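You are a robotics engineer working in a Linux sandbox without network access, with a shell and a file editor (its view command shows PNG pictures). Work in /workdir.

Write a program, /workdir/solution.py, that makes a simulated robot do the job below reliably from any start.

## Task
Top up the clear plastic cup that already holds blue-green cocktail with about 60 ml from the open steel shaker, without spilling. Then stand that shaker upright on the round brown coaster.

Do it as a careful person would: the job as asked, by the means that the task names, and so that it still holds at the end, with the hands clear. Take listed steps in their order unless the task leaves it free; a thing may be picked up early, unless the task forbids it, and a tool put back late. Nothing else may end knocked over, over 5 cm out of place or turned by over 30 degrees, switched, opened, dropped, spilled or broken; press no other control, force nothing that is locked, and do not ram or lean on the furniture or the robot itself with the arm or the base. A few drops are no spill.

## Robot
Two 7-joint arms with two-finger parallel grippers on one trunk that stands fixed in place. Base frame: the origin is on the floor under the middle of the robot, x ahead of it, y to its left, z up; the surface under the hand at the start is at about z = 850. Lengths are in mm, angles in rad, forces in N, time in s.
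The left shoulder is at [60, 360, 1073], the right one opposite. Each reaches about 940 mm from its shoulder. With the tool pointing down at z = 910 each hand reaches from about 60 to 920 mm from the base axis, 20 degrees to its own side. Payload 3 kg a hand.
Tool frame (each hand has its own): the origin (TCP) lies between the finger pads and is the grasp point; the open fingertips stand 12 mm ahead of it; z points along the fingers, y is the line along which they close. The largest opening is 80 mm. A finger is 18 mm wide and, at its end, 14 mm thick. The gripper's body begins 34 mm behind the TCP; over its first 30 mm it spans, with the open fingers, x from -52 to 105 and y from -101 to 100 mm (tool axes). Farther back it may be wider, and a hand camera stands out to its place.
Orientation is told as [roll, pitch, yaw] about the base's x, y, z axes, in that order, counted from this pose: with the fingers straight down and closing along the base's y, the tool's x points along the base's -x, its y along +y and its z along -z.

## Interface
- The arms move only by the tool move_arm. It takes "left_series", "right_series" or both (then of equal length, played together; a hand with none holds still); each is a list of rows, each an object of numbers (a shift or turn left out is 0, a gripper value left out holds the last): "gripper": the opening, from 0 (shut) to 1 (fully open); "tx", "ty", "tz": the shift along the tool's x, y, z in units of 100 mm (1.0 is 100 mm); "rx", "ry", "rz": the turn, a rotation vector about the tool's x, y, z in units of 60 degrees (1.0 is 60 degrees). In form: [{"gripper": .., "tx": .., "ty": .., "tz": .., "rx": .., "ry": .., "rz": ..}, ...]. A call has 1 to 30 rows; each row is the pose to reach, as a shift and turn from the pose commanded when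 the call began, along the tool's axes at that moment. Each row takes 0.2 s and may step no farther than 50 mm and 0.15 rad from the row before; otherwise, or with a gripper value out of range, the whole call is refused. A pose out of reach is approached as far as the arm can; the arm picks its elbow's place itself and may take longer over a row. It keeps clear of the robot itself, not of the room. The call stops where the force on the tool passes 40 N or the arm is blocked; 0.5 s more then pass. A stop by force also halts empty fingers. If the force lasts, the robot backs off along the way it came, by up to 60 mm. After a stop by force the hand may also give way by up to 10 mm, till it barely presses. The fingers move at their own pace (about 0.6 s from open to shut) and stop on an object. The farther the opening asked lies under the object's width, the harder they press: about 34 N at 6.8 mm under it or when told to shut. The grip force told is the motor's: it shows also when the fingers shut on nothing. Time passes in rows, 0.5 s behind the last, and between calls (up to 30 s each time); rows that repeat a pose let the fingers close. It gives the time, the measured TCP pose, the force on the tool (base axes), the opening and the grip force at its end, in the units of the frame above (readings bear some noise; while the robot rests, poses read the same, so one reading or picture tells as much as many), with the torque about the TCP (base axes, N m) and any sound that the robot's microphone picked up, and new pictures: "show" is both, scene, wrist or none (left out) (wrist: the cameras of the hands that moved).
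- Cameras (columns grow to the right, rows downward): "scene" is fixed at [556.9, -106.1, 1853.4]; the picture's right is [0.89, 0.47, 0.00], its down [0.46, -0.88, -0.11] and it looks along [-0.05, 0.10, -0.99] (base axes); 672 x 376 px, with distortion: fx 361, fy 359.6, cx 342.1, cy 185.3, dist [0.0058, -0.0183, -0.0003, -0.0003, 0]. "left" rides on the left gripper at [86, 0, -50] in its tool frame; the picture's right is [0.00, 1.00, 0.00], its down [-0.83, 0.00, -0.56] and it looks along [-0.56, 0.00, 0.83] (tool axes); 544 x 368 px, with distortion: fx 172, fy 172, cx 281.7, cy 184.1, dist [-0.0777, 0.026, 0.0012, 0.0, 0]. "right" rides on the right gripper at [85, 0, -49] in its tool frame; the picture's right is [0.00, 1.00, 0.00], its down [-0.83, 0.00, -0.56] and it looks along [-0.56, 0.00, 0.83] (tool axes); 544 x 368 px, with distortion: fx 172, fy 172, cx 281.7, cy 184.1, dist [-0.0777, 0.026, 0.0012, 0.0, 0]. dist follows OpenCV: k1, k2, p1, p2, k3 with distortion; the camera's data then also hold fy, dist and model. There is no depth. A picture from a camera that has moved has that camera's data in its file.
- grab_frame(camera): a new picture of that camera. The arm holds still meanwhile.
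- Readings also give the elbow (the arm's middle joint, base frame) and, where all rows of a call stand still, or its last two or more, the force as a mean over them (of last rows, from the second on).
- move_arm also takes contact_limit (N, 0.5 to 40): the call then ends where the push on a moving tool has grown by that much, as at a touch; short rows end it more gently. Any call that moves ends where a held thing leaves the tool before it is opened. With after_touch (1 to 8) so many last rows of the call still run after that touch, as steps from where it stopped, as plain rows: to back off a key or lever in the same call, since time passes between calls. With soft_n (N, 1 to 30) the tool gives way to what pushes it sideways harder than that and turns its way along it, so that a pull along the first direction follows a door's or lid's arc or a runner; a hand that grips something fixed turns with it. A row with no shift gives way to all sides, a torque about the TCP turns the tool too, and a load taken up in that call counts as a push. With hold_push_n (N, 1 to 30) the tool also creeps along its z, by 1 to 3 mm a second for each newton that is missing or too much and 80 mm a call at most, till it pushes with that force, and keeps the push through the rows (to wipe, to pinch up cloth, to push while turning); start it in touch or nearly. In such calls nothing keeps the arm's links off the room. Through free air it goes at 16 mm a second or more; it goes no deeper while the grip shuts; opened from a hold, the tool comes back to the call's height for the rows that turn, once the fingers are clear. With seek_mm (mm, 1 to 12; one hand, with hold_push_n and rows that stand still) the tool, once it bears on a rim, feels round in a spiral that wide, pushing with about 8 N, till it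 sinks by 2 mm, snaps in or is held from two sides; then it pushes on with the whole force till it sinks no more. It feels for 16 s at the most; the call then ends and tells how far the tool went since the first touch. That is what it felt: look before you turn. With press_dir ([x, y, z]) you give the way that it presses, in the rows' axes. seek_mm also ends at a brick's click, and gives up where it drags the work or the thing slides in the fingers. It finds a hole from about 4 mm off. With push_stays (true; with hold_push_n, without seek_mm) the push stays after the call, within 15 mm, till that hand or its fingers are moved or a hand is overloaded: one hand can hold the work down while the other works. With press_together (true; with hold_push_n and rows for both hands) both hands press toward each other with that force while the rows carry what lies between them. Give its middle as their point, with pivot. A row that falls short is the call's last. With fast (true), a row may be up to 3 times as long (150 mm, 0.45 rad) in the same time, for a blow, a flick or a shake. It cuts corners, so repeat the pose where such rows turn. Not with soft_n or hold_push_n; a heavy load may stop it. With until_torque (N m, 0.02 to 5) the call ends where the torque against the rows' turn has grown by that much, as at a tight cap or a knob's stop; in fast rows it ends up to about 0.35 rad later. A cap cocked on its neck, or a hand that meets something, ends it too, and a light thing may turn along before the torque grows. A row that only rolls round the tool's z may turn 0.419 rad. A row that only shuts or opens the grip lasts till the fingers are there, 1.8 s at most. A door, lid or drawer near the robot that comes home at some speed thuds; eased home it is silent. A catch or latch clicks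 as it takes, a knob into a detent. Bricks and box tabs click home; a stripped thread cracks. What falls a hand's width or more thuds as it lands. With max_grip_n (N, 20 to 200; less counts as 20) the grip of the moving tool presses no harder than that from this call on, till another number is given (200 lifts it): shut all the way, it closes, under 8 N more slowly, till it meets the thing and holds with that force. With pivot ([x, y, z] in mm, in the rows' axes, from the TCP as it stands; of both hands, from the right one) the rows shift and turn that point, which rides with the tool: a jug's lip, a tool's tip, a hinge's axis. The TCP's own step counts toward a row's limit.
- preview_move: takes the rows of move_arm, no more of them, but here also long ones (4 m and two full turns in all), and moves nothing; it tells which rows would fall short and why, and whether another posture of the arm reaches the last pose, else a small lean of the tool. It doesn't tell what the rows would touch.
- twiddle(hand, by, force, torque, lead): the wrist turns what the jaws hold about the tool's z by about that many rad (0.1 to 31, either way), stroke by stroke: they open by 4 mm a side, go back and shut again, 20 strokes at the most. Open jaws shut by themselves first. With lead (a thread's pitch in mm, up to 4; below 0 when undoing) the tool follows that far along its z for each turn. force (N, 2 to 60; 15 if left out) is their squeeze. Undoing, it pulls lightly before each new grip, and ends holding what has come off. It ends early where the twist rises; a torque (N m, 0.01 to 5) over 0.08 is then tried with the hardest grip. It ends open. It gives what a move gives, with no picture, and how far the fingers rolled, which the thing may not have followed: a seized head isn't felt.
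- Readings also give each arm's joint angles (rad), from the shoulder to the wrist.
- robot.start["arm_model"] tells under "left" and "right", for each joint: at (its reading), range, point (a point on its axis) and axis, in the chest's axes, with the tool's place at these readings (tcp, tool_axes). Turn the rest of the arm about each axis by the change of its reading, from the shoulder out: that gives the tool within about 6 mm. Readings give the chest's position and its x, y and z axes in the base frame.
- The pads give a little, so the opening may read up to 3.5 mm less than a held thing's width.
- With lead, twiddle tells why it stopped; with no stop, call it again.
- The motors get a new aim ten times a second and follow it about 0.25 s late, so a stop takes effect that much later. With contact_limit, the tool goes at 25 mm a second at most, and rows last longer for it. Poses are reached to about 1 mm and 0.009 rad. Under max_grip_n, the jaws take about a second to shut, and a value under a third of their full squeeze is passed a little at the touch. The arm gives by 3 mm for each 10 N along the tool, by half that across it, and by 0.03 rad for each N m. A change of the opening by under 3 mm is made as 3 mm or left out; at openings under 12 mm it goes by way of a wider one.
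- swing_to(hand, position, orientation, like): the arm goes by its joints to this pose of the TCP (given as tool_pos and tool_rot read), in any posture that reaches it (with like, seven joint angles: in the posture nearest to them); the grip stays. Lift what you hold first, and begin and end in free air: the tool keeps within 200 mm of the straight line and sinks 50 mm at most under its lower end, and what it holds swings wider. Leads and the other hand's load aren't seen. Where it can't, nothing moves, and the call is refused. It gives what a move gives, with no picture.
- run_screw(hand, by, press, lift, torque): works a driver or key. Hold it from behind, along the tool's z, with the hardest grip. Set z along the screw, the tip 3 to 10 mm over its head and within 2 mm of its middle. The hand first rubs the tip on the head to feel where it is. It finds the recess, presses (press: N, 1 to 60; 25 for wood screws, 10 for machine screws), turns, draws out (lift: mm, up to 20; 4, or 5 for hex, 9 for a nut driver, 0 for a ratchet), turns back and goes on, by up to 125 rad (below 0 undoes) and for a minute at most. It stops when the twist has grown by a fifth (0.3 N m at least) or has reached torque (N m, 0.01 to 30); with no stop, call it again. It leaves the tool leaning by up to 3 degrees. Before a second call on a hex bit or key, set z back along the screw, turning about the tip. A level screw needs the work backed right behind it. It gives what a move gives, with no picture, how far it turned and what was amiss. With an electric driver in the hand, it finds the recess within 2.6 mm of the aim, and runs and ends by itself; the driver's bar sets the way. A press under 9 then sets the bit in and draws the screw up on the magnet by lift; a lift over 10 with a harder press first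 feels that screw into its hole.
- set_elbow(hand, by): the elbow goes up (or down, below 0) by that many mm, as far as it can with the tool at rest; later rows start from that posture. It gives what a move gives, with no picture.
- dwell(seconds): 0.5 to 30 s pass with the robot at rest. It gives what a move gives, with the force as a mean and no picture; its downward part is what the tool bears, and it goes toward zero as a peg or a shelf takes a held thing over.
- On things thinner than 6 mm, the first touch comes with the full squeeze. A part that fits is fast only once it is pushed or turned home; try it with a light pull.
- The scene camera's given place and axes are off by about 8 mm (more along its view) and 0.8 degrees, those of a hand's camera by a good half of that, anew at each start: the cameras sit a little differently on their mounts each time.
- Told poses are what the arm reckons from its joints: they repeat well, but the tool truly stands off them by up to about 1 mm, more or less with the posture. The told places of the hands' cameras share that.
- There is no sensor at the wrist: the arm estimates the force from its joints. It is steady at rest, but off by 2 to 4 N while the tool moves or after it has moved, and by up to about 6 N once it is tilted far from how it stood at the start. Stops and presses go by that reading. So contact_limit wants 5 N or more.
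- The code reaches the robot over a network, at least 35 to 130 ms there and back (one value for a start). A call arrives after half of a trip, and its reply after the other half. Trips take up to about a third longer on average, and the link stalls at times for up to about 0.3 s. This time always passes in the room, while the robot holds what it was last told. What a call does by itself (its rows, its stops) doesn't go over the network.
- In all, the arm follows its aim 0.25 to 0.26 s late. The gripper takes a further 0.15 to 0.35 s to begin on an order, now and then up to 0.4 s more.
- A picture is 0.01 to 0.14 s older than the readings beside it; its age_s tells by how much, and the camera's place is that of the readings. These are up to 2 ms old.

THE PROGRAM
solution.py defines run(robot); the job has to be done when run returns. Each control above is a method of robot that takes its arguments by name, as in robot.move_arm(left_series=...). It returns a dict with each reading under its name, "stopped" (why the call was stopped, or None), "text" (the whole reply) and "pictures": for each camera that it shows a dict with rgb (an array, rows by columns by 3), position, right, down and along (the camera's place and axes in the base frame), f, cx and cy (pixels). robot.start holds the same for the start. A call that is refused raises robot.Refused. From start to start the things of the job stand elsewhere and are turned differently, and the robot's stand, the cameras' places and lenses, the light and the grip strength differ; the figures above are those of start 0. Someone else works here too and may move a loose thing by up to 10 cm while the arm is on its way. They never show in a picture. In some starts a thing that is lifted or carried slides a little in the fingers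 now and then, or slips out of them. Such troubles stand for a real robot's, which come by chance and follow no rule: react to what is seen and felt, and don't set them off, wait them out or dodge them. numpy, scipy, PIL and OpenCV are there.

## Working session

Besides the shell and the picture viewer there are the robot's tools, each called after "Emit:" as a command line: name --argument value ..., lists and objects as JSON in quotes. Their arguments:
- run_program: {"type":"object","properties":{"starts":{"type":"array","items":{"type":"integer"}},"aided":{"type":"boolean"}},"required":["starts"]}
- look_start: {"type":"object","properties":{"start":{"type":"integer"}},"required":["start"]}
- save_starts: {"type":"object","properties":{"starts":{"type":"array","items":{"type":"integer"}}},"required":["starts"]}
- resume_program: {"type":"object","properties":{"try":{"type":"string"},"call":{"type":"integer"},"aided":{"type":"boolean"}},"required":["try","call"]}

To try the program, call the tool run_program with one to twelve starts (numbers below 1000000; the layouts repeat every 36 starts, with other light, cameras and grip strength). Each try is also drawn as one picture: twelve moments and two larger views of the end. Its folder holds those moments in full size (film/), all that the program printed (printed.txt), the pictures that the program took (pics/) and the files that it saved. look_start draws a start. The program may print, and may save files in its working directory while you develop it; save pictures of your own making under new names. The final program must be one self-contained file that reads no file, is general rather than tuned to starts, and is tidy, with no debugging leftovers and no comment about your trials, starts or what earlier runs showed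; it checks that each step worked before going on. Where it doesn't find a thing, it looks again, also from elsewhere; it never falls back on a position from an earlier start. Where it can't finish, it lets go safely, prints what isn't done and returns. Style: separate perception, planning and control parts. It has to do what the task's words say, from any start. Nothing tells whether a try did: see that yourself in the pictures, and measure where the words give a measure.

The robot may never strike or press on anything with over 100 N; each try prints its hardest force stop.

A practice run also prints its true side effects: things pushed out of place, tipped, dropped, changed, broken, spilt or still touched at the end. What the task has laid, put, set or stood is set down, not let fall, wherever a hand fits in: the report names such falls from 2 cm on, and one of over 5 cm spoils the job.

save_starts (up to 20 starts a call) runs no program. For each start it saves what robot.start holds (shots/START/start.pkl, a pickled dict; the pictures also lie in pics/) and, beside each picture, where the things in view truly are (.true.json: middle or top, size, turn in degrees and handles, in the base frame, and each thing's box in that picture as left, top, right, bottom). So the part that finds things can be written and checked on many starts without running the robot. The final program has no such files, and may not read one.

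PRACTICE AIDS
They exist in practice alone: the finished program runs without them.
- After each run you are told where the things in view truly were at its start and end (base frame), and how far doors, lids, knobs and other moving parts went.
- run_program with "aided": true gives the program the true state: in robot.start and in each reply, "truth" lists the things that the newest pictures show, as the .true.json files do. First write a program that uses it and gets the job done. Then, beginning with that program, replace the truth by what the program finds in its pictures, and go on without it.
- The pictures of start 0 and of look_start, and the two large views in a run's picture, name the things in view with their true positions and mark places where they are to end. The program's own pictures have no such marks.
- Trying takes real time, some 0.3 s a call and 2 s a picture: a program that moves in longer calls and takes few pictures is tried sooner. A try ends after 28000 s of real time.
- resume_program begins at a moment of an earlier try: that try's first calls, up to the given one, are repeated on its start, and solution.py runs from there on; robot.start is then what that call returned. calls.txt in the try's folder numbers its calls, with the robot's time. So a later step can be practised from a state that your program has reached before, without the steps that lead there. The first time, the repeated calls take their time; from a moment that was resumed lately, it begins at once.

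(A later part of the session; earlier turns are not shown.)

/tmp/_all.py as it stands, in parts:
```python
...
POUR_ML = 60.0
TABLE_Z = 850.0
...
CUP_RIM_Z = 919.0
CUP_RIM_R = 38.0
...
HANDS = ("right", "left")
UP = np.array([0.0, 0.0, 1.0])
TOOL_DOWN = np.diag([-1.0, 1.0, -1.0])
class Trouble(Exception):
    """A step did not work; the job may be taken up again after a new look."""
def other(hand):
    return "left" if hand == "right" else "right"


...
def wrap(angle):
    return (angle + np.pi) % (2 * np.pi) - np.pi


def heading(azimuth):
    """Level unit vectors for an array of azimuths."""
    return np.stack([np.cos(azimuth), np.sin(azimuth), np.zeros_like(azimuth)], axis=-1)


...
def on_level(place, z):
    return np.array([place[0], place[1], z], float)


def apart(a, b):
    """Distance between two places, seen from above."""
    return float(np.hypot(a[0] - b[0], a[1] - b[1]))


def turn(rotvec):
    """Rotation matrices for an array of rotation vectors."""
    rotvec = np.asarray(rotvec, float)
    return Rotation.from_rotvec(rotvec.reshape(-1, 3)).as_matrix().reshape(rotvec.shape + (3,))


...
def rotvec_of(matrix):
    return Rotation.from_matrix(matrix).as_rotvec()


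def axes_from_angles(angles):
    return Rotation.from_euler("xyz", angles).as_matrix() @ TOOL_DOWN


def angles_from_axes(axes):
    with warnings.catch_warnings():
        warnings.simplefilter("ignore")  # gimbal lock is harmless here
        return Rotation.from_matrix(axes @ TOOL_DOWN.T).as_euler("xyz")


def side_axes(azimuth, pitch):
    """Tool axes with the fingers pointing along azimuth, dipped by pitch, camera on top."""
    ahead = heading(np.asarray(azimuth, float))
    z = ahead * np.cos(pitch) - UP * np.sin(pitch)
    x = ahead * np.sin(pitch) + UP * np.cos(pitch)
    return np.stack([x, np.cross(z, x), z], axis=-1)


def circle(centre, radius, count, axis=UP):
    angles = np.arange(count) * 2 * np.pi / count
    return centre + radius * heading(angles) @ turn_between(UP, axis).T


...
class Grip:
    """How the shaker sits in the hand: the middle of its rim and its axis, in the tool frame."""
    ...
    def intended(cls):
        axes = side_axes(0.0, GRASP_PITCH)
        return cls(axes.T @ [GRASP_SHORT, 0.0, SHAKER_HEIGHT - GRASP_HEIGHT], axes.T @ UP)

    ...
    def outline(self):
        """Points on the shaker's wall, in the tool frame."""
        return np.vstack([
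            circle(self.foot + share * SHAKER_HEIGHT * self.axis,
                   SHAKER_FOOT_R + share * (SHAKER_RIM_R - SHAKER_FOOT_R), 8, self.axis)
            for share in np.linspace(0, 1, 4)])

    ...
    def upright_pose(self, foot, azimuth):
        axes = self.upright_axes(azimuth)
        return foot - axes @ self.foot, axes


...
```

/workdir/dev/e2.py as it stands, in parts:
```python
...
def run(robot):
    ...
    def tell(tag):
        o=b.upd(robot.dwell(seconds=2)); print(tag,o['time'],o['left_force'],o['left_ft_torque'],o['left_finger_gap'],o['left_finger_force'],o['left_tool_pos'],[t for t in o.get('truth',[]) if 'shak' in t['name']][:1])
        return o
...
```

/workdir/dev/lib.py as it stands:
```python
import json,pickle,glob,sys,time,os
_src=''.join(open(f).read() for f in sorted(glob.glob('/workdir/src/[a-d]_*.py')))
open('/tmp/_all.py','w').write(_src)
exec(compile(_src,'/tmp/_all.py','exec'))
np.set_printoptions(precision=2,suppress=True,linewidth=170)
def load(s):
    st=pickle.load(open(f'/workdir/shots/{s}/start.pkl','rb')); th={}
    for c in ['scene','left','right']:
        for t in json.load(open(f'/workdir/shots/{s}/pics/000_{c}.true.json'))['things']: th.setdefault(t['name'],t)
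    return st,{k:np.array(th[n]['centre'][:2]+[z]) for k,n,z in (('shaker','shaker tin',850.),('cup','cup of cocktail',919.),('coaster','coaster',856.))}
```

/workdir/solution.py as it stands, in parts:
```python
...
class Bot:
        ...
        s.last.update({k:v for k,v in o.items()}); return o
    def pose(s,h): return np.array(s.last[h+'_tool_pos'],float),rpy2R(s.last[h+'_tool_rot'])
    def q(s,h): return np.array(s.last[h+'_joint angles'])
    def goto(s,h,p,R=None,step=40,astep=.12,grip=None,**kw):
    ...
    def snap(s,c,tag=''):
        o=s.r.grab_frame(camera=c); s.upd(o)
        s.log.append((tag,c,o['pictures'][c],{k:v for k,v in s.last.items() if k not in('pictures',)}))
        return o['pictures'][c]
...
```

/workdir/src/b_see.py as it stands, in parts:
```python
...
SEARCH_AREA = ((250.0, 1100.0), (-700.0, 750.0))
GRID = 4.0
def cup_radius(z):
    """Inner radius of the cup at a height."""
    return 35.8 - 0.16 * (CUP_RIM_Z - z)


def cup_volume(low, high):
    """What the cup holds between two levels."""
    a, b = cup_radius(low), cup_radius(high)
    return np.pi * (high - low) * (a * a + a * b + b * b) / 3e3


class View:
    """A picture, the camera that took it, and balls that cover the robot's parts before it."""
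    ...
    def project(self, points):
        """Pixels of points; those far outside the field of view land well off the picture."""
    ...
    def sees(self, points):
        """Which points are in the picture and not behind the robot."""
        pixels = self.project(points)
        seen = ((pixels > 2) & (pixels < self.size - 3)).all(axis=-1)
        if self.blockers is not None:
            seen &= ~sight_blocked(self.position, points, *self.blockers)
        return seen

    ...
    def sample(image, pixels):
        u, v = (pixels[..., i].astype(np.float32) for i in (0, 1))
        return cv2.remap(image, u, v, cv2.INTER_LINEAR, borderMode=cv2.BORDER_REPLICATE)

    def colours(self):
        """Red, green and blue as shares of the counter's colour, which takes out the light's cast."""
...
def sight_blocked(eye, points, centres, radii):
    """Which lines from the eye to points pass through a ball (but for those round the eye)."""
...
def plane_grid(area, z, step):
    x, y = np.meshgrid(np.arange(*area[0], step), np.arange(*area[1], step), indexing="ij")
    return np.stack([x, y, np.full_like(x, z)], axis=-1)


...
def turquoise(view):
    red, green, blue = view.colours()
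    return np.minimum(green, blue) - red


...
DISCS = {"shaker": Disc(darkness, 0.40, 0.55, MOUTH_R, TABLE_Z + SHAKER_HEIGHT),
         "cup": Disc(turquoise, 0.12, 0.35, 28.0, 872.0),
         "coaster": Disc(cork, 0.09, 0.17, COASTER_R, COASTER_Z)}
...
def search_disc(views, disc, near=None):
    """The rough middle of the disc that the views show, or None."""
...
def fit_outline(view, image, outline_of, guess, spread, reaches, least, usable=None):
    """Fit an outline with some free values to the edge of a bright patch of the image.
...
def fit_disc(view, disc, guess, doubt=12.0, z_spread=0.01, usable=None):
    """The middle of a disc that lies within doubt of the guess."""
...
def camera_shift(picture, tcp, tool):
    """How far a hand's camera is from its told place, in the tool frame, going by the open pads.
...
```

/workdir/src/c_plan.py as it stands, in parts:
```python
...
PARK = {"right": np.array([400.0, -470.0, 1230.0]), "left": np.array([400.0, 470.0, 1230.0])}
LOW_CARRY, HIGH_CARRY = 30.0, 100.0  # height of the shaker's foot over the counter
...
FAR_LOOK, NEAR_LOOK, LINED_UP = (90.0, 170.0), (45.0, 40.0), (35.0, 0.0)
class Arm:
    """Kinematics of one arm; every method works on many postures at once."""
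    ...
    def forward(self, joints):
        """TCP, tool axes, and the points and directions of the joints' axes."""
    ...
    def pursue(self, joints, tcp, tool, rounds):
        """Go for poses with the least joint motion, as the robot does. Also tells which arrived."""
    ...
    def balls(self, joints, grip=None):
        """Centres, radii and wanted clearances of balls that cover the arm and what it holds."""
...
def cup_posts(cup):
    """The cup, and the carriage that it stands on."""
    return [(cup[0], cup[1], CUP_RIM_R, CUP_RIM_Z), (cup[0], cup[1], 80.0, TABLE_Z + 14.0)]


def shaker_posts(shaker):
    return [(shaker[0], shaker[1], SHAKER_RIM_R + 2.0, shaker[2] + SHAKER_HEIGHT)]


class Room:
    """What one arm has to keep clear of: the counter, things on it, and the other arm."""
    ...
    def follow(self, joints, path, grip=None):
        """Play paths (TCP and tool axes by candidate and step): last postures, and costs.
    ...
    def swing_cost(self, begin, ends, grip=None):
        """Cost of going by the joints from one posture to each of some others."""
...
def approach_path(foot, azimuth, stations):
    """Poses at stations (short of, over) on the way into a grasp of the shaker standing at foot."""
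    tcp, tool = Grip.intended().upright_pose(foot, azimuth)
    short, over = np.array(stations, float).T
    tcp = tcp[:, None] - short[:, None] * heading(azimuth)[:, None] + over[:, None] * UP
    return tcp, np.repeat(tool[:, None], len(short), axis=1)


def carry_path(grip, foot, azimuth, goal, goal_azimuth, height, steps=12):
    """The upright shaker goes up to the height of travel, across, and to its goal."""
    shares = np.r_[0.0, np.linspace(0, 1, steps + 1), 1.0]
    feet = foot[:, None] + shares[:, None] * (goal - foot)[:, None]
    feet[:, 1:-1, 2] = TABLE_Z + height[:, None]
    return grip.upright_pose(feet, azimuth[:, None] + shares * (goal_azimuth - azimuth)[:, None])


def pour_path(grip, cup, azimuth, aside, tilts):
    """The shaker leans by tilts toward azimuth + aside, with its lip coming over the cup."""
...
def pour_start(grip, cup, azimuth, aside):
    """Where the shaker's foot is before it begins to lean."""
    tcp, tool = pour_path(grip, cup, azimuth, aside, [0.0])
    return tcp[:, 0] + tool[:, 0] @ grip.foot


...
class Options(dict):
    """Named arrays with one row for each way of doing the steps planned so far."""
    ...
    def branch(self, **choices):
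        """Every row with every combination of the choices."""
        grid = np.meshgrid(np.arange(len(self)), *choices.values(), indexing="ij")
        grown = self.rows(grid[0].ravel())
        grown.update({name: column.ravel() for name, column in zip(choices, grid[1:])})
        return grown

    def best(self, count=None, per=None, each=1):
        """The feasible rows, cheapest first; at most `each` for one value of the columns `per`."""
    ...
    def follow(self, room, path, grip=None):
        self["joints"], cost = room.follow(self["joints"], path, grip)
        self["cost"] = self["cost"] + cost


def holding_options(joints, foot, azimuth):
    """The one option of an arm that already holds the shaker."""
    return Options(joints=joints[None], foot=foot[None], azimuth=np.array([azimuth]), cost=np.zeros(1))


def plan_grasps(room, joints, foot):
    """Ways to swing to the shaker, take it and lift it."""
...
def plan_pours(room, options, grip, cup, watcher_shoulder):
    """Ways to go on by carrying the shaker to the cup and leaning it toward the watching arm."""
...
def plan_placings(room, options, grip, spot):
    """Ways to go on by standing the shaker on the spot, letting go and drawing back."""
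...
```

```bash
cd /workdir/src; cat >> b_see.py <<'E'


def through_mouth(view, cup, points):
    """Which points in the cup are seen through its open top, and not through its wall."""
    share = (CUP_RIM_Z - points[:, 2]) / (view.position[2] - points[:, 2])
    crossing = points + share[:, None] * (view.position - points)
    return np.linalg.norm(crossing[:, :2] - cup[:2], axis=1) < CUP_RIM_R - 5.0


def clear_of(view, solid, points, margin=4.0):
    """Which points lie beside the picture of a convex solid, given by points on it."""
    hull = cv2.convexHull(view.project(solid).astype(np.float32))
    return np.array([cv2.pointPolygonTest(hull, (float(u), float(v)), True) < -margin
                     for u, v in view.project(points)])


def fit_drink(view, guess, spread, reaches, shaker=None):
    """The middle of the drink's surface in the cup; shaker is what may stand before it."""
    ring = circle(np.zeros(3), 1.0, 120)

    def usable(points):
        free = through_mouth(view, points.mean(axis=0), points)
        return free if shaker is None else free & clear_of(view, shaker, points)

    return fit_outline(view, turquoise(view), lambda middle: middle + cup_radius(middle[2]) * ring,
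                       guess, np.array(spread, float), reaches, 0.1, usable)


def plain_spots(views):
    """Places on the counter far from lanes, buttons and things, and how far: the plainest first."""
    grid = plane_grid(SEARCH_AREA, TABLE_Z, GRID)
    marked, known = np.zeros(grid.shape[:2], bool), np.zeros(grid.shape[:2], bool)
    for view in views:
        grey = view.sample(view.colours().mean(axis=0), view.project(grid))
        detail = cv2.GaussianBlur(grey, (0, 0), 1.0) - cv2.GaussianBlur(grey, (0, 0), 3.0)
        near = np.linalg.norm(grid - view.position, axis=-1) < 3.6 * view.focal[0]
        seen = cv2.erode((view.sees(grid) & near).astype(np.uint8), np.ones((5, 5))) > 0
        marked |= seen & ~known & ((np.abs(detail) > 0.03) | (grey < 0.6))
        known |= seen
    room = cv2.distanceTransform((known & ~marked).astype(np.uint8), cv2.DIST_L2, 5) * GRID
    ridge = (room >= 55.0) & (room >= cv2.dilate(room, np.ones((5, 5))) - 3.0)
    order = np.argsort(-room[ridge])
    return grid[ridge][order], room[ridge][order]
E
cat >> c_plan.py <<'E'


def body_along(arm, joints, path, grip):
    """Balls that cover an arm at the steps of one path."""
    joints, postures = joints[None], [joints]
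    for tcp, tool in zip(*path):
        joints = arm.pursue(joints, tcp[None], tool[None], 6)[0]
        postures.append(joints[0])
    centres, radii, _ = arm.balls(np.array(postures), grip)
    return centres.reshape(-1, 3), np.tile(radii, len(postures))


@dataclass
class Lookout:
    """Where a free hand watches from, and the posture and pose over it by which it comes and goes."""

    entry: np.ndarray
    above: tuple
    post: tuple


def plan_lookout(room, joints, mount, target, azimuths, ranges, blockers):
    """A pose from which the hand's camera (at mount in the tool frame) looks down on the target."""
    options = Options(cost=np.zeros(1)).branch(
        side=azimuths, range=ranges, dip=np.radians([48, 56]), style=np.arange(4), squint=np.radians([-25, 0, 25]))
    ahead = options["side"] + np.pi + options["squint"]
    styles = [side_axes(ahead, np.radians(pitch)) * [roll, roll, 1] for pitch, roll in
              ((15, 1), (38, 1), (65, -1), (85, -1))]
    options["tool"] = np.array(styles)[options["style"], np.arange(len(options))]
    dip = options["dip"][:, None]
    eyes = target + options["range"][:, None] * (heading(options["side"]) * np.cos(dip) + UP * np.sin(dip))
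    options["tcp"] = eyes - options["tool"] @ mount
    ring = circle(target, 30.0, 8)
    hidden = np.array([sight_blocked(eye, ring, *blockers).mean() for eye in eyes])
    off_middle = np.abs(wrap(options["side"] - np.mean(azimuths)))
    options["cost"] = 2 * hidden + options["range"] / 250 + 0.3 * np.abs(options["squint"]) + 0.15 * off_middle ** 2
    options = options.rows(hidden < 0.45).best(500)
    if not len(options):
        return None
    rise = 110.0 * UP - 40.0 * heading(options["side"] + np.pi)
    options["above"] = options["tcp"] + rise
    index, postures = room.arm.postures(options["above"], options["tool"], 5)
    options = options.rows(index)
    options["joints"] = options["entry"] = postures
    shares = np.linspace(0, 1, 4)[:, None]
    tcp = options["above"][:, None] + shares * (options["tcp"] - options["above"])[:, None]
    options.follow(room, (tcp, np.repeat(options["tool"][:, None], len(shares), axis=1)))
    options = options.best(200)
    options["cost"] += room.swing_cost(joints, options["entry"])
    options = options.best(1)
    if not len(options):
        return None
    tool = options["tool"][0]
    return Lookout(options["entry"][0], (options["above"][0], tool), (options["tcp"][0], tool))
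E
cat > d_ctl.py <<'E'


# ======================================================================================
# Control
# ======================================================================================

ROW_SECONDS = 0.2
HELD_GAP = (66.0, 78.5)  # the fingers' opening while they hold the shaker


class Rig:
    """The robot: its latest readings, its moves and its pictures."""

    def __init__(self, robot):
        self.robot = robot
        self.state = dict(robot.start)
        self.arms = {hand: Arm(robot.start, hand) for hand in HANDS}
        self.grips = dict.fromkeys(HANDS)
        self.shifts = {hand: [] for hand in HANDS}
        self.mounts = {}

    def call(self, control, **arguments):
        reply = getattr(self.robot, control)(**arguments)
        self.state.update(reply)
        return reply

    def pose(self, hand):
        return np.array(self.state[hand + "_tool_pos"], float), axes_from_angles(self.state[hand + "_tool_rot"])

    def joints(self, hand):
        return np.array(self.state[hand + "_joint angles"], float)

    def gap(self, hand):
        return self.state[hand + "_finger_gap"]

    def body(self, hand):
        centres, radii, _ = self.arms[hand].balls(self.joints(hand)[None], self.grips[hand])
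        return centres[0], radii

    def room(self, hand, posts):
        return Room(self.arms[hand], posts, self.body(other(hand)))

    def view(self, camera, picture):
        """A view from a picture of now; a hand's camera is set right by the pads that it shows."""
        blockers = tuple(np.concatenate(part) for part in zip(*map(self.body, HANDS)))
        if camera == "scene":
            return View(picture, 0.0, blockers)
        tcp, tool = self.pose(camera)
        shift = camera_shift(picture, tcp, tool) if self.gap(camera) > 79.0 else None
        if shift is not None:
            self.shifts[camera].append(shift)
        view = View(picture, tool @ np.median(self.shifts[camera] or [np.zeros(3)], axis=0), blockers)
        self.mounts[camera] = (view.position - tcp) @ tool
        return view

    def look(self, camera):
        return self.view(camera, self.call("grab_frame", camera=camera)["pictures"][camera])

    def play(self, hand, path, speed, spin, **limits):
        """Go through the poses of a path, at up to speed (mm/s) and spin (rad/s). Tells why it stopped."""
        at, now = self.pose(hand)
        tcp, tool = np.vstack([at, path[0]]), np.concatenate([now[None], np.reshape(path[1], (-1, 3, 3))])
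        turns = rotvec_of(tool[:-1].transpose(0, 2, 1) @ tool[1:])
        times = np.maximum(np.linalg.norm(np.diff(tcp, axis=0), axis=1) / speed, np.linalg.norm(turns, axis=1) / spin)
        clock = np.r_[0.0, np.cumsum(times + 1e-6)]
        paces = np.ones(int(np.ceil(clock[-1] / ROW_SECONDS)))
        if len(paces) > 2:
            paces = np.r_[0.5, paces, 0.5]
        place = np.interp(np.cumsum(paces) / paces.sum() * clock[-1], clock, np.arange(len(clock)))
        leg = np.minimum(place.astype(int), len(turns) - 1)
        share = (place - leg)[:, None]
        tcp, tool = tcp[leg] + share * (tcp[leg + 1] - tcp[leg]), tool[leg] @ turn(share * turns[leg])
        for first in range(0, len(tcp), 30):
            steps = np.hstack([(tcp[first:first + 30] - at) @ now / 100,
                               rotvec_of(now.T @ tool[first:first + 30]) / (np.pi / 3)])
            rows = [dict(zip(("tx", "ty", "tz", "rx", "ry", "rz"), map(float, step))) for step in steps]
            stopped = self.call("move_arm", **{hand + "_series": rows}, **limits)["stopped"]
            self.check_hold(hand)
            if stopped or not self.is_at(hand, tcp[first:first + 30][-1], tool[first:first + 30][-1]):
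                return stopped or "the arm fell short"
            at, now = tcp[first:first + 30][-1], tool[first:first + 30][-1]
        return None

    def move(self, hand, path, speed=150.0, spin=0.5):
        stopped = self.play(hand, path, speed, spin)
        if stopped:
            raise Trouble(f"the {hand} hand did not get where it should ({stopped})")

    def is_at(self, hand, tcp, tool):
        at, now = self.pose(hand)
        return np.linalg.norm(at - tcp) < 8.0 and np.linalg.norm(rotvec_of(now.T @ tool)) < 0.06

    def swing(self, hand, joints):
        tcp, tool = (part[0] for part in self.arms[hand].forward(joints[None])[:2])
        try:
            stopped = self.call("swing_to", hand=hand, position=tcp.tolist(), like=joints.tolist(),
                                orientation=angles_from_axes(tool).tolist())["stopped"]
        except self.robot.Refused as refusal:
            stopped = refusal
        if stopped or not self.is_at(hand, tcp, tool):
            raise Trouble(f"the {hand} arm could not swing ({stopped})")

    def shut(self, hand):
        self.call("move_arm", **{hand + "_series": [{"gripper": 0.0}] * 3})

    def open(self, hand):
        self.grips[hand] = None
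        self.call("move_arm", **{hand + "_series": [{"gripper": 1.0}] * 2})

    def check_hold(self, hand):
        if self.grips[hand] is not None and self.gap(hand) < HELD_GAP[0]:
            self.grips[hand] = None
            raise Trouble("the shaker slipped out of the fingers")


def single(path):
    return path[0][0], path[1][0]


class Job:
    def __init__(self, robot):
        self.rig = Rig(robot)
        self.places = {}
        self.poured = 0.0
        self.spots = None
        self.lookouts = dict.fromkeys(HANDS)
        self.rests = {hand: arm.pursue(arm.zero[None], PARK[hand][None], TOOL_DOWN[None], 40)[0][0]
                      for hand, arm in self.rig.arms.items()}

    # ---- Looking ----

    def locate(self, name, views, near=None):
        """Find a thing in the views and note its place; the nearest good view has the last word."""
        disc = DISCS[name]
        rough = search_disc(views, disc, near)
        if rough is None:
            return False
        self.places[name] = rough
        for view in sorted(views, key=lambda v: np.linalg.norm(v.position - rough)):
            fit = fit_disc(view, disc, rough, doubt=18.0)
            if fit.share > 0.45:
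                self.places[name] = fit.values
                break
        return True

    def survey(self, views=()):
        views = list(views) + [self.rig.look(camera) for camera in ("scene",) + HANDS]
        missing = [name for name in DISCS if not self.locate(name, views)]
        if missing:
            raise Trouble("not found: " + ", ".join(missing))
        self.places["shaker"][2] = TABLE_Z
        self.spots = plain_spots(views[-3:])

    def posts(self):
        standing = not any(self.rig.grips.values())
        return cup_posts(self.places["cup"]) + (shaker_posts(self.places["shaker"]) if standing else [])

    def park(self, hand):
        lookout, self.lookouts[hand] = self.lookouts[hand], None
        if lookout:
            self.rig.move(hand, lookout.above, speed=200.0)
        if not self.rig.is_at(hand, PARK[hand], TOOL_DOWN):
            self.rig.swing(hand, self.rests[hand])

    def watch(self, hand, lookout):
        self.rig.swing(hand, lookout.entry)
        self.lookouts[hand] = lookout
        self.rig.move(hand, lookout.post)

    # ---- Taking the shaker ----

    def choose_grasp(self):
        choices = []
        grip = Grip.intended()
        for hand in HANDS:
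            room = self.rig.room(hand, cup_posts(self.places["cup"]))
            options, left_over = plan_grasps(room, self.rig.joints(hand), self.places["shaker"]), 20.0
            if len(options) and not self.enough():
                pours = plan_pours(room, options, grip, self.places["cup"], self.rig.arms[other(hand)].shoulder)
                options = pours.best(40, per=("pour", "aside"), each=2) if len(pours) else options
                left_over -= 10.0 * bool(len(pours))
            else:
                left_over -= 10.0
            if len(options) and left_over <= 10.0:
                placings = plan_placings(room, options, grip, self.places["coaster"])
                if len(placings):
                    options, left_over = placings, 0.0
            if len(options):
                choices.append((options["cost"][0] + left_over, hand, options.rows([0])))
        if not choices:
            raise Trouble("neither hand can get at the shaker")
        return min(choices, key=lambda choice: choice[0])[1:]

    def take(self, hand, plan):
        rig, azimuth = self.rig, plan["grasp"]
        rig.swing(hand, plan["entry"][0])
        for stations, doubt in (([FAR_LOOK], 60.0), ([NEAR_LOOK], 12.0)):
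            foot = self.places["shaker"]
            rig.move(hand, single(approach_path(foot, azimuth, stations)))
            view = rig.look(hand)
            rough = search_disc([view], DISCS["shaker"], foot)
            fit = fit_disc(view, DISCS["shaker"], foot if rough is None else rough, doubt=6.0, z_spread=5.0)
            print("fit", fit)
            if fit.share < 0.5 or apart(fit.values, foot) > doubt:
                raise Trouble("the shaker is no longer where it was")
            self.places["shaker"] = on_level(fit.values, TABLE_Z)
        foot = self.places["shaker"]
        rig.move(hand, single(approach_path(foot, azimuth, [LINED_UP])), speed=80.0)
        rig.move(hand, single(approach_path(foot, azimuth, [(20.0, 0.0)])), speed=40.0)
        rig.move(hand, single(approach_path(foot, azimuth, [(0.0, 0.0)])), speed=25.0)
        rig.look(hand)
        rig.shut(hand)
        if not HELD_GAP[0] < rig.gap(hand) < HELD_GAP[1]:
            raise Trouble("the fingers did not get hold of the shaker")
        rig.grips[hand] = Grip.intended()
        rig.look(hand)
        rig.move(hand, single(approach_path(foot, azimuth, [(0.0, LOW_CARRY)])), speed=50.0)
        rig.look(hand)

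    def holding(self, hand):
        tcp, tool = self.rig.pose(hand)
        return holding_options(self.rig.joints(hand), tcp + tool @ self.rig.grips[hand].foot,
                               np.arctan2(tool[1, 2], tool[0, 2]))

    def carry(self, hand, goal, azimuth, height):
        now = self.holding(hand)
        azimuth = now["azimuth"] + wrap(azimuth - now["azimuth"])
        path = carry_path(self.rig.grips[hand], now["foot"], now["azimuth"], goal[None], azimuth, np.array([height]))
        self.rig.move(hand, single(path), speed=120.0, spin=0.45)
        self.rig.look(hand)

    # ---- Pouring ----

    def enough(self):
        return self.poured > POUR_ML - 5.0

    def choose_pour(self, hand):
        rig, cup, grip, watcher = self.rig, self.places["cup"], self.rig.grips[hand], other(hand)
        room = rig.room(hand, self.posts())
        pours = plan_pours(room, self.holding(hand), grip, cup, rig.arms[watcher].shoulder)
        placings = plan_placings(room, pours.best(30), grip, self.places["coaster"]) if len(pours) else pours
        for options in (placings, pours):
            options = options.best(6, per=("pour", "aside")) if len(options) else options
            for plan in map(options.rows, np.arange(len(options))[:, None]):
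                path = single(pour_path(grip, cup, plan["pour"], plan["aside"], np.radians([20, 45, 70, 90])))
                swept = body_along(rig.arms[hand], plan["upright"][0], path, grip)
                pouring = body_along(rig.arms[hand], plan["upright"][0], path, None)
                late = slice(len(pouring[1]) * 3 // 5, None)
                sides = plan["pour"][0] + plan["aside"][0] + np.radians(np.arange(-75, 76, 15))
                lookout = plan_lookout(Room(rig.arms[watcher], self.posts(), swept), rig.joints(watcher),
                                       rig.mounts[watcher], on_level(cup, 880.0), sides, [190.0, 230.0, 280.0],
                                       (pouring[0][late], pouring[1][late]))
                if lookout:
                    return plan, lookout
        return None

    def pour(self, hand, plan, lookout):
        rig, watcher = self.rig, other(hand)
        start = pour_start(rig.grips[hand], self.places["cup"], plan["pour"], plan["aside"])[0]
        self.carry(hand, start, plan["pour"], plan["to_cup"][0])
        self.watch(watcher, lookout)
        view = rig.look(watcher)
        rough = search_disc([view], DISCS["cup"], self.places["cup"])
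        first = fit_drink(view, self.places["cup"] if rough is None else rough, (30.0, 30.0, 4.0), (8.0, 4.0, 2.0, 2.0))
        print("drink", first, self.places["cup"])
        if first.share < 0.2 or apart(first.values, self.places["cup"]) > 35.0:
            raise Trouble("the cup is no longer where it was")
        surface = self.places["cup"] = first.values

        def lean(degrees, spin):
            path = pour_path(rig.grips[hand], first.values, plan["pour"], plan["aside"], np.radians(degrees))
            rig.move(hand, single(path), speed=80.0, spin=spin)

        def measure():
            tcp, tool = rig.pose(hand)
            fit = fit_drink(rig.look(watcher), surface, (0.01, 0.01, 30.0), (5.0, 2.5, 2.0),
                            tcp + rig.grips[hand].outline() @ tool.T)
            return fit, cup_volume(first.values[2], fit.values[2])

        lean([0, 10, 20, 30, 40, 45, 50], 0.35)
        rig.look(hand)
        tilt, before, rate = 50.0, (rig.state["time"], 0.0), 0.0
        while tilt < 90.0:
            tilt += 2.5 if self.poured < 2.0 else 1.2
            lean([tilt], 0.12)
            fit, self.poured = measure()
            surface = fit.values
            rate, before = (self.poured - before[1]) / (rig.state["time"] - before[0]), (rig.state["time"], self.poured)
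            print(f"t {rig.state['time']} tilt {tilt:.1f} ml {self.poured:.1f} rate {rate:.1f} share {fit.share:.2f}")
            if self.poured + 0.8 * rate > POUR_ML:
                break
        lean([tilt - 10.0], 0.45)
        print("back", measure())
        rig.look(hand)
        lean(np.linspace(tilt - 15.0, 0.0, 8), 0.4)
        fit, self.poured = measure()
        print("end", fit, self.poured)
        self.park(watcher)

    # ---- Setting the shaker down ----

    def set_down(self, hand, spot, plan):
        rig = self.rig
        self.carry(hand, on_level(spot, TABLE_Z + LOW_CARRY), plan["place"], plan["to_spot"][0])
        grip = rig.grips[hand]
        rig.move(hand, grip.upright_pose(spot + 8.0 * UP, plan["place"][0]), speed=40.0)
        print(rig.play(hand, grip.upright_pose(spot - 8.0 * UP, plan["place"][0]), 5.0, 0.1, contact_limit=8.0))
        print(rig.state[hand + "_force"], self.holding(hand)["foot"])
        rig.open(hand)
        self.places["shaker"] = spot
        tcp, tool = rig.pose(hand)
        rig.move(hand, (tcp - 40.0 * heading(plan["place"][0]), tool), speed=40.0)
        rig.move(hand, single(approach_path(spot, plan["place"], [NEAR_LOOK, FAR_LOOK])))
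        rig.look(hand)
        self.park(hand)

    def run(self):
        rig = self.rig
        views = [rig.view(camera, picture) for camera, picture in rig.state["pictures"].items() if camera != "scene"]
        for hand in HANDS:
            self.park(hand)
        self.survey(views)
        print(self.places, rig.shifts)
        hand, plan = self.choose_grasp()
        print(hand, {k: v[0] for k, v in plan.items()})
        self.take(hand, plan)
        plan, lookout = self.choose_pour(hand)
        print({k: v[0] for k, v in plan.items()}, lookout)
        self.pour(hand, plan, lookout)
        self.locate("coaster", [rig.look("scene"), rig.look(other(hand))])
        placings = plan_placings(rig.room(hand, self.posts()), self.holding(hand), rig.grips[hand], self.places["coaster"])
        self.set_down(hand, self.places["coaster"], placings.rows([0]))


def run(robot):
    Job(robot).run()
E
cd ../dev; cat > spy.py <<'E'


import pickle as _pickle, traceback as _tb
class _Spy:
    def __init__(s,r): s._r=r; s.start=r.start; s.Refused=r.Refused; s.log=[('start',{},r.start)]; s.n=0
    def __getattr__(s,name):
        f=getattr(s._r,name)
        def g(**kw):
            o=f(**kw); s.n+=1; s.log.append((name,kw,o))
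            if o.get('stopped') or 'out of reach' in o.get('text','') or 'sound' in o.get('text','') or 'heard' in o.get('text',''):
                print('##',s.n,name,o.get('stopped'),[l for l in o['text'].split('\n') if 'reach' in l or 'sound' in l or 'heard' in l])
            return o
        return g
_run=run
def run(robot):
    np.set_printoptions(precision=2,suppress=True,linewidth=200)
    spy=_Spy(robot)
    try: _run(spy)
    except Exception: print(_tb.format_exc()[-900:])
    finally: _pickle.dump(spy.log,open('log.pkl','wb'))
E
cat > build.sh <<'E'
#!/bin/bash
cd /workdir; cat src/[a-d]_*.py > solution.py; for f in "$@"; do cat dev/$f >> solution.py; done; python3 -m py_compile solution.py && echo built; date
E
chmod +x build.sh; cat > fake.py <<'E'
# kinematic stand-in for the robot, to test the planning and the flow offline with given places
from lib import *
class Refused(Exception): pass
class Fake:
    Refused=Refused
    def __init__(s,st):
        s.start=st; s.s=dict(st); s.arms={h:Arm(st,h) for h in HANDS}; s.s['pictures']={}
    def setq(s,h,q):
        p,R=s.arms[h].forward(q[None])[:2]; s.s[h+'_joint angles']=q; s.s[h+'_tool_pos']=p[0]; s.s[h+'_tool_rot']=angles_from_axes(R[0]); return dict(s.s)
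    def swing_to(s,hand,position,orientation,like): return s.setq(hand,np.array(like))
    def grab_frame(s,camera): return dict(s.s,pictures={camera:s.start['pictures'][camera]})
    def move_arm(s,**kw):
        for h in HANDS:
            if h+'_series' in kw:
                q=np.array(s.s[h+'_joint angles'])[None]; p,R=[a[0] for a in s.arms[h].forward(q)[:2]]; prev=np.zeros(6)
                assert len(kw[h+'_series'])<=30
                for r in kw[h+'_series']:
                    v=np.array([r.get(k,0) for k in ('tx','ty','tz','rx','ry','rz')])*np.repeat([100,np.pi/3],3)
                    assert np.linalg.norm(v[:3]-prev[:3])<50 and np.linalg.norm(v[3:]-prev[3:])<.15; prev=v
                    q=s.arms[h].pursue(q,(p+R@v[:3])[None],(R@turn(v[3:]))[None],4)[0]
                    if 'gripper' in r: s.s[h+'_finger_gap']=79.9 if r['gripper'] else 75.
                    s.s['time']+=.2
                s.setq(h,q[0])
        return dict(s.s)
E
cat > p2.py <<'E'
from fake import *
for s in map(int,sys.argv[1:]):
    st,T=load(s); t=time.time(); j=Job(Fake(st)); rig=j.rig
    for h in HANDS: rig.view(h,st['pictures'][h]); j.park(h)
    j.places=dict(T); hand,plan=j.choose_grasp(); t1=time.time()
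    rig.swing(hand,plan['entry'][0]); rig.move(hand,single(approach_path(T['shaker'],plan['grasp'],[NEAR_LOOK,LINED_UP,(0,0),(0,30)]))); rig.shut(hand); rig.grips[hand]=Grip.intended()
    r=j.choose_pour(hand)
    if r is None: print(s,hand,'NO POUR'); continue
    p,l=r; eye=l.post[0]+l.post[1]@rig.mounts[other(hand)]-on_level(T['cup'],880)
    print(s,hand,[int(np.degrees(p[k][0])) for k in ('pour','aside','place') if k in p],f"{p['cost'][0]:.2f} rel {np.degrees(wrap(np.arctan2(eye[1],eye[0])-p['pour'][0]-p['aside'][0])):.0f} d {np.linalg.norm(eye):.0f}",l.post[1][2],l.entry,f'{t1-t:.0f}s {time.time()-t1:.0f}s',flush=True)
E
export OMP_NUM_THREADS=1; (python3 p2.py $(seq 0 17) > /tmp/o1 2>&1 & python3 p2.py $(seq 18 35) > /tmp/o2 2>&1; wait); cat /tmp/o1 /tmp/o2
```

```text
0 left [-75, -59, -71] 0.59 rel 15 d 190 [ 0.79  0.   -0.62] [-0.07 -0.09 -0.19  2.39  1.16  0.95  1.06] 7s 2s
1 left [-75, -59, -76] 0.58 rel 0 d 190 [ 0.79 -0.   -0.62] [-0.   -0.31 -0.17  2.65  1.35  0.67  1.12] 4s 2s
2 left [-60, -59, -58] 0.58 rel 0 d 190 [ 0.79  0.   -0.62] [-0.1   0.09 -0.31  2.19  1.12  1.09  1.03] 2s 1s
3 left [-60, -59, -63] 0.59 rel -0 d 190 [ 0.79  0.   -0.62] [-0.09  0.1  -0.31  2.19  1.13  1.08  1.02] 5s 1s
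4 left [-56, -59, -58] 0.59 rel 0 d 190 [ 0.79 -0.   -0.62] [-0.15  0.21 -0.16  2.    1.11  1.11  1.1 ] 3s 1s
5 left [-73, -59, -73] 0.58 rel 0 d 190 [ 0.79  0.   -0.62] [-0.04 -0.13 -0.14  2.47  1.34  0.73  1.11] 6s 2s
6 right [72, 59, 70] 0.84 rel -15 d 190 [ 0.97  0.   -0.26] [0.19 0.51 0.43 1.72 2.04 0.48 0.69] 2s 1s
7 left [-71, -59, -69] 0.59 rel 0 d 190 [ 0.79 -0.   -0.62] [-0.06 -0.12 -0.03  2.46  1.38  0.7   1.12] 4s 2s
8 left [-56, -59, -55] 0.59 rel 0 d 190 [ 0.79  0.   -0.62] [-0.13  0.23 -0.17  2.02  1.13  1.08  1.07] 2s 1s
9 left [-71, -59, -69] 0.59 rel 0 d 190 [ 0.97  0.   -0.26] [ 0.23 -0.02 -0.31  2.4   1.86  0.94  0.75] 2s 2s
10 left [-56, -59, -53] 0.69 rel 0 d 190 [ 0.79  0.   -0.62] [-0.13  0.23 -0.16  2.01  1.13  1.09  1.08] 5s 1s
11 right [-24, 59] 0.84 rel 45 d 190 [ 0.79  0.   -0.62] [0.31 0.91 0.3  1.01 0.73 1.05 1.56] 1s 1s
12 left [-75, -59, -97] 0.61 rel 15 d 190 [ 0.79 -0.   -0.62] [-0.09 -0.11 -0.18  2.4   1.15  0.96  1.08] 6s 1s
13 left [-60, -59, -63] 0.60 rel -0 d 190 [ 0.79  0.   -0.62] [-0.1   0.08 -0.31  2.19  1.12  1.09  1.03] 6s 1s
14 left [-58, -59, -55] 0.60 rel 0 d 190 [ 0.79  0.   -0.62] [-0.11  0.07 -0.19  2.21  1.14  1.04  1.05] 6s 1s
15 left [-73, -59, -74] 0.59 rel 15 d 190 [ 0.79  0.   -0.62] [-0.    0.07 -0.27  2.19  1.14  1.03  1.09] 6s 1s
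16 left [-58, -59, -58] 0.64 rel -0 d 190 [ 0.79  0.   -0.62] [-0.12  0.04 -0.2   2.23  1.13  1.04  1.05] 6s 2s
17 left [-73, -59, -57] 0.60 rel 0 d 190 [ 0.97 -0.   -0.26] [ 0.2  -0.17 -0.25  2.57  1.92  0.88  0.69] 5s 2s
18 left [-73, -59, -74] 0.61 rel 0 d 190 [ 0.97  0.   -0.26] [ 0.19 -0.19 -0.25  2.58  1.91  0.88  0.69] 7s 2s
19 left [-60, -59, -59] 0.59 rel 0 d 190 [ 0.79 -0.   -0.62] [-0.1   0.07 -0.3   2.2   1.11  1.09  1.04] 4s 1s
20 right [-25, 59] 0.85 rel 45 d 230 [ 0.97  0.   -0.26] [ 0.61  0.93 -0.21  1.01  1.71  0.85  1.33] 2s 3s
21 left [-60, -59, -58] 0.58 rel -0 d 190 [ 0.97  0.   -0.26] [ 0.14  0.2  -0.54  2.17  1.55  1.36  0.83] 4s 1s
22 left [-60, -59, -58] 0.59 rel 0 d 190 [ 0.79  0.   -0.62] [-0.1   0.08 -0.32  2.18  1.1   1.11  1.04] 6s 1s
23 left [-58, -59, -50] 0.59 rel 0 d 190 [ 0.79  0.   -0.62] [-0.11  0.07 -0.19  2.21  1.14  1.04  1.05] 2s 2s
24 left [-56, -59, -60] 0.60 rel 0 d 190 [ 0.79  0.   -0.62] [-0.14  0.23 -0.16  2.    1.12  1.09  1.08] 5s 1s
25 right [74, 59, 72] 0.86 rel -15 d 190 [ 0.97  0.   -0.26] [0.17 0.34 0.55 1.94 2.4  0.43 0.43] 2s 2s
26 left [-88, -59, -96] 0.59 rel 15 d 190 [ 0.97  0.   -0.26] [-0.35 -0.18  0.28  2.58  1.95  0.96  0.72] 6s 1s
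27 left [-60, -59, -113] 0.74 rel 0 d 190 [ 0.79  0.   -0.62] [-0.09 -0.09 -0.23  2.42  1.15  0.98  1.02] 6s 1s
28 left [-60, -59, -62] 0.59 rel 0 d 190 [ 0.79  0.   -0.62] [-0.1   0.1  -0.3   2.19  1.13  1.08  1.02] 5s 1s
29 left [-78, -59, -61] 0.60 rel 15 d 190 [ 0.97  0.   -0.26] [-0.41 -0.16  0.08  2.57  1.58  1.22  0.76] 4s 2s
30 left [-78, -59, -79] 0.58 rel 15 d 190 [ 0.97  0.   -0.26] [-0.41 -0.16  0.07  2.57  1.58  1.22  0.76] 3s 1s
31 right [101, 59] 0.46 rel -30 d 190 [ 0.79 -0.   -0.62] [-1.33 -0.33  2.26  2.06  2.04  0.08  1.36] 1s 1s
32 left [-88, -59, -105] 0.60 rel 15 d 190 [ 0.97  0.   -0.26] [ 0.36 -0.17 -0.46  2.6   1.9   0.9   0.65] 6s 2s
33 left [-73, -59, -84] 0.60 rel 0 d 190 [ 0.79  0.   -0.62] [-0.05 -0.14 -0.15  2.47  1.33  0.74  1.11] 6s 1s
34 left [-78, -59, -78] 0.58 rel 15 d 190 [ 0.97  0.   -0.26] [-0.41 -0.16  0.07  2.58  1.58  1.22  0.76] 5s 2s
35 right [101, 59, 96] 0.87 rel -30 d 190 [ 0.79  0.   -0.62] [-1.33 -0.36  2.25  2.03  1.85  0.1   1.57] 2s 2s
```

```bash
cd /workdir; ls; ls dev src; wc -l src/*; cat src/a_common.py; cat dev/build.sh; cat dev/spy.py
```

```text
dev
pics
runs
shots
solution.py
src
start0
tab.py
dev:
build.sh
cam0.py
e1.py
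e2.py
e3.py
fake.py
help0.py
kin0.py
lib.py
mont.py
p1.py
p2.py
spy.py
t1.py
t2.py
t3.py
t4.py
t5.py
t6.py
t7.py

src:
a_common.py
b_see.py
c_plan.py
d_ctl.py
  148 src/a_common.py
  270 src/b_see.py
  378 src/c_plan.py
  336 src/d_ctl.py
 1132 total
"""Top up the cocktail cup with 60 ml from the shaker, then stand the shaker on the coaster.

One hand takes the shaker from the side, low down where it fits between the fingers, and tilts
it over the cup. The other hand's camera reads the level in the cup meanwhile. If the pouring
hand cannot reach the coaster, it sets the shaker down for the other hand to take over.

Lengths are in mm, angles in rad, volumes in ml; places are in the base frame unless named
otherwise. The parts are: shapes and frames, perception, planning, control.
"""
import warnings
from dataclasses import dataclass

import cv2
import numpy as np
from scipy.optimize import least_squares
from scipy.spatial.transform import Rotation

# ======================================================================================
# Shapes and frames
# ======================================================================================

POUR_ML = 60.0

TABLE_Z = 850.0
SHAKER_HEIGHT = 140.0
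SHAKER_FOOT_R = 34.5
SHAKER_RIM_R = 42.5
CUP_RIM_Z = 919.0
CUP_RIM_R = 38.0
COASTER_R = 50.0
COASTER_Z = 856.0

HANDS = ("right", "left")
UP = np.array([0.0, 0.0, 1.0])
TOOL_DOWN = np.diag([-1.0, 1.0, -1.0])


class Trouble(Exception):
    """A step did not work; the job may be taken up again after a new look."""


def other(hand):
    return "left" if hand == "right" else "right"


def unit(vector):
    return vector / np.linalg.norm(vector, axis=-1, keepdims=True)


def wrap(angle):
    return (angle + np.pi) % (2 * np.pi) - np.pi


def heading(azimuth):
    """Level unit vectors for an array of azimuths."""
    return np.stack([np.cos(azimuth), np.sin(azimuth), np.zeros_like(azimuth)], axis=-1)


def bearing(origin, target):
    return np.arctan2(target[1] - origin[1], target[0] - origin[0])


def on_level(place, z):
    return np.array([place[0], place[1], z], float)


def apart(a, b):
    """Distance between two places, seen from above."""
    return float(np.hypot(a[0] - b[0], a[1] - b[1]))


def turn(rotvec):
    """Rotation matrices for an array of rotation vectors."""
    rotvec = np.asarray(rotvec, float)
    return Rotation.from_rotvec(rotvec.reshape(-1, 3)).as_matrix().reshape(rotvec.shape + (3,))


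def turn_between(a, b):
    """The least rotation that takes unit vector a to unit vector b."""
    axis = np.cross(a, b)
    size = np.linalg.norm(axis)
    return np.eye(3) if size < 1e-9 else turn(axis / size * np.arctan2(size, a @ b))


def rotvec_of(matrix):
    return Rotation.from_matrix(matrix).as_rotvec()


def axes_from_angles(angles):
    return Rotation.from_euler("xyz", angles).as_matrix() @ TOOL_DOWN


def angles_from_axes(axes):
    with warnings.catch_warnings():
        warnings.simplefilter("ignore")  # gimbal lock is harmless here
        return Rotation.from_matrix(axes @ TOOL_DOWN.T).as_euler("xyz")


def side_axes(azimuth, pitch):
    """Tool axes with the fingers pointing along azimuth, dipped by pitch, camera on top."""
    ahead = heading(np.asarray(azimuth, float))
    z = ahead * np.cos(pitch) - UP * np.sin(pitch)
    x = ahead * np.sin(pitch) + UP * np.cos(pitch)
    return np.stack([x, np.cross(z, x), z], axis=-1)


def circle(centre, radius, count, axis=UP):
    angles = np.arange(count) * 2 * np.pi / count
    return centre + radius * heading(angles) @ turn_between(UP, axis).T


GRASP_HEIGHT = 56.5  # as low as the gripper's body allows; higher up the shaker is too wide
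GRASP_PITCH = np.radians(5.0)
GRASP_SHORT = 6.0  # the TCP stays this far before the shaker's axis, so that the palm is clear


@dataclass
class Grip:
    """How the shaker sits in the hand: the middle of its rim and its axis, in the tool frame."""

    rim: np.ndarray
    axis: np.ndarray

    @classmethod
    def intended(cls):
        axes = side_axes(0.0, GRASP_PITCH)
        return cls(axes.T @ [GRASP_SHORT, 0.0, SHAKER_HEIGHT - GRASP_HEIGHT], axes.T @ UP)

    @property
    def foot(self):
        return self.rim - SHAKER_HEIGHT * self.axis

    def outline(self):
        """Points on the shaker's wall, in the tool frame."""
        return np.vstack([
            circle(self.foot + share * SHAKER_HEIGHT * self.axis,
                   SHAKER_FOOT_R + share * (SHAKER_RIM_R - SHAKER_FOOT_R), 8, self.axis)
            for share in np.linspace(0, 1, 4)])

    def upright_axes(self, azimuth):
        """Tool axes that hold the shaker upright, with the fingers pointing along azimuth."""
        axes = side_axes(0.0, GRASP_PITCH)
        axes = turn_between(axes @ self.axis, UP) @ axes
        return turn(np.asarray(azimuth, float)[..., None] * UP) @ axes

    def upright_pose(self, foot, azimuth):
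        axes = self.upright_axes(azimuth)
        return foot - axes @ self.foot, axes
#!/bin/bash
cd /workdir; cat src/[a-d]_*.py > solution.py; for f in "$@"; do cat dev/$f >> solution.py; done; python3 -m py_compile solution.py && echo built; date


import pickle as _pickle, traceback as _tb
class _Spy:
    def __init__(s,r): s._r=r; s.start=r.start; s.Refused=r.Refused; s.log=[('start',{},r.start)]; s.n=0
    def __getattr__(s,name):
        f=getattr(s._r,name)
        def g(**kw):
            o=f(**kw); s.n+=1; s.log.append((name,kw,o))
            if o.get('stopped') or 'out of reach' in o.get('text','') or 'sound' in o.get('text','') or 'heard' in o.get('text',''):
                print('##',s.n,name,o.get('stopped'),[l for l in o['text'].split('\n') if 'reach' in l or 'sound' in l or 'heard' in l])
            return o
        return g
_run=run
def run(robot):
    np.set_printoptions(precision=2,suppress=True,linewidth=200)
    spy=_Spy(robot)
    try: _run(spy)
    except Exception: print(_tb.format_exc()[-900:])
    finally: _pickle.dump(spy.log,open('log.pkl','wb'))
```

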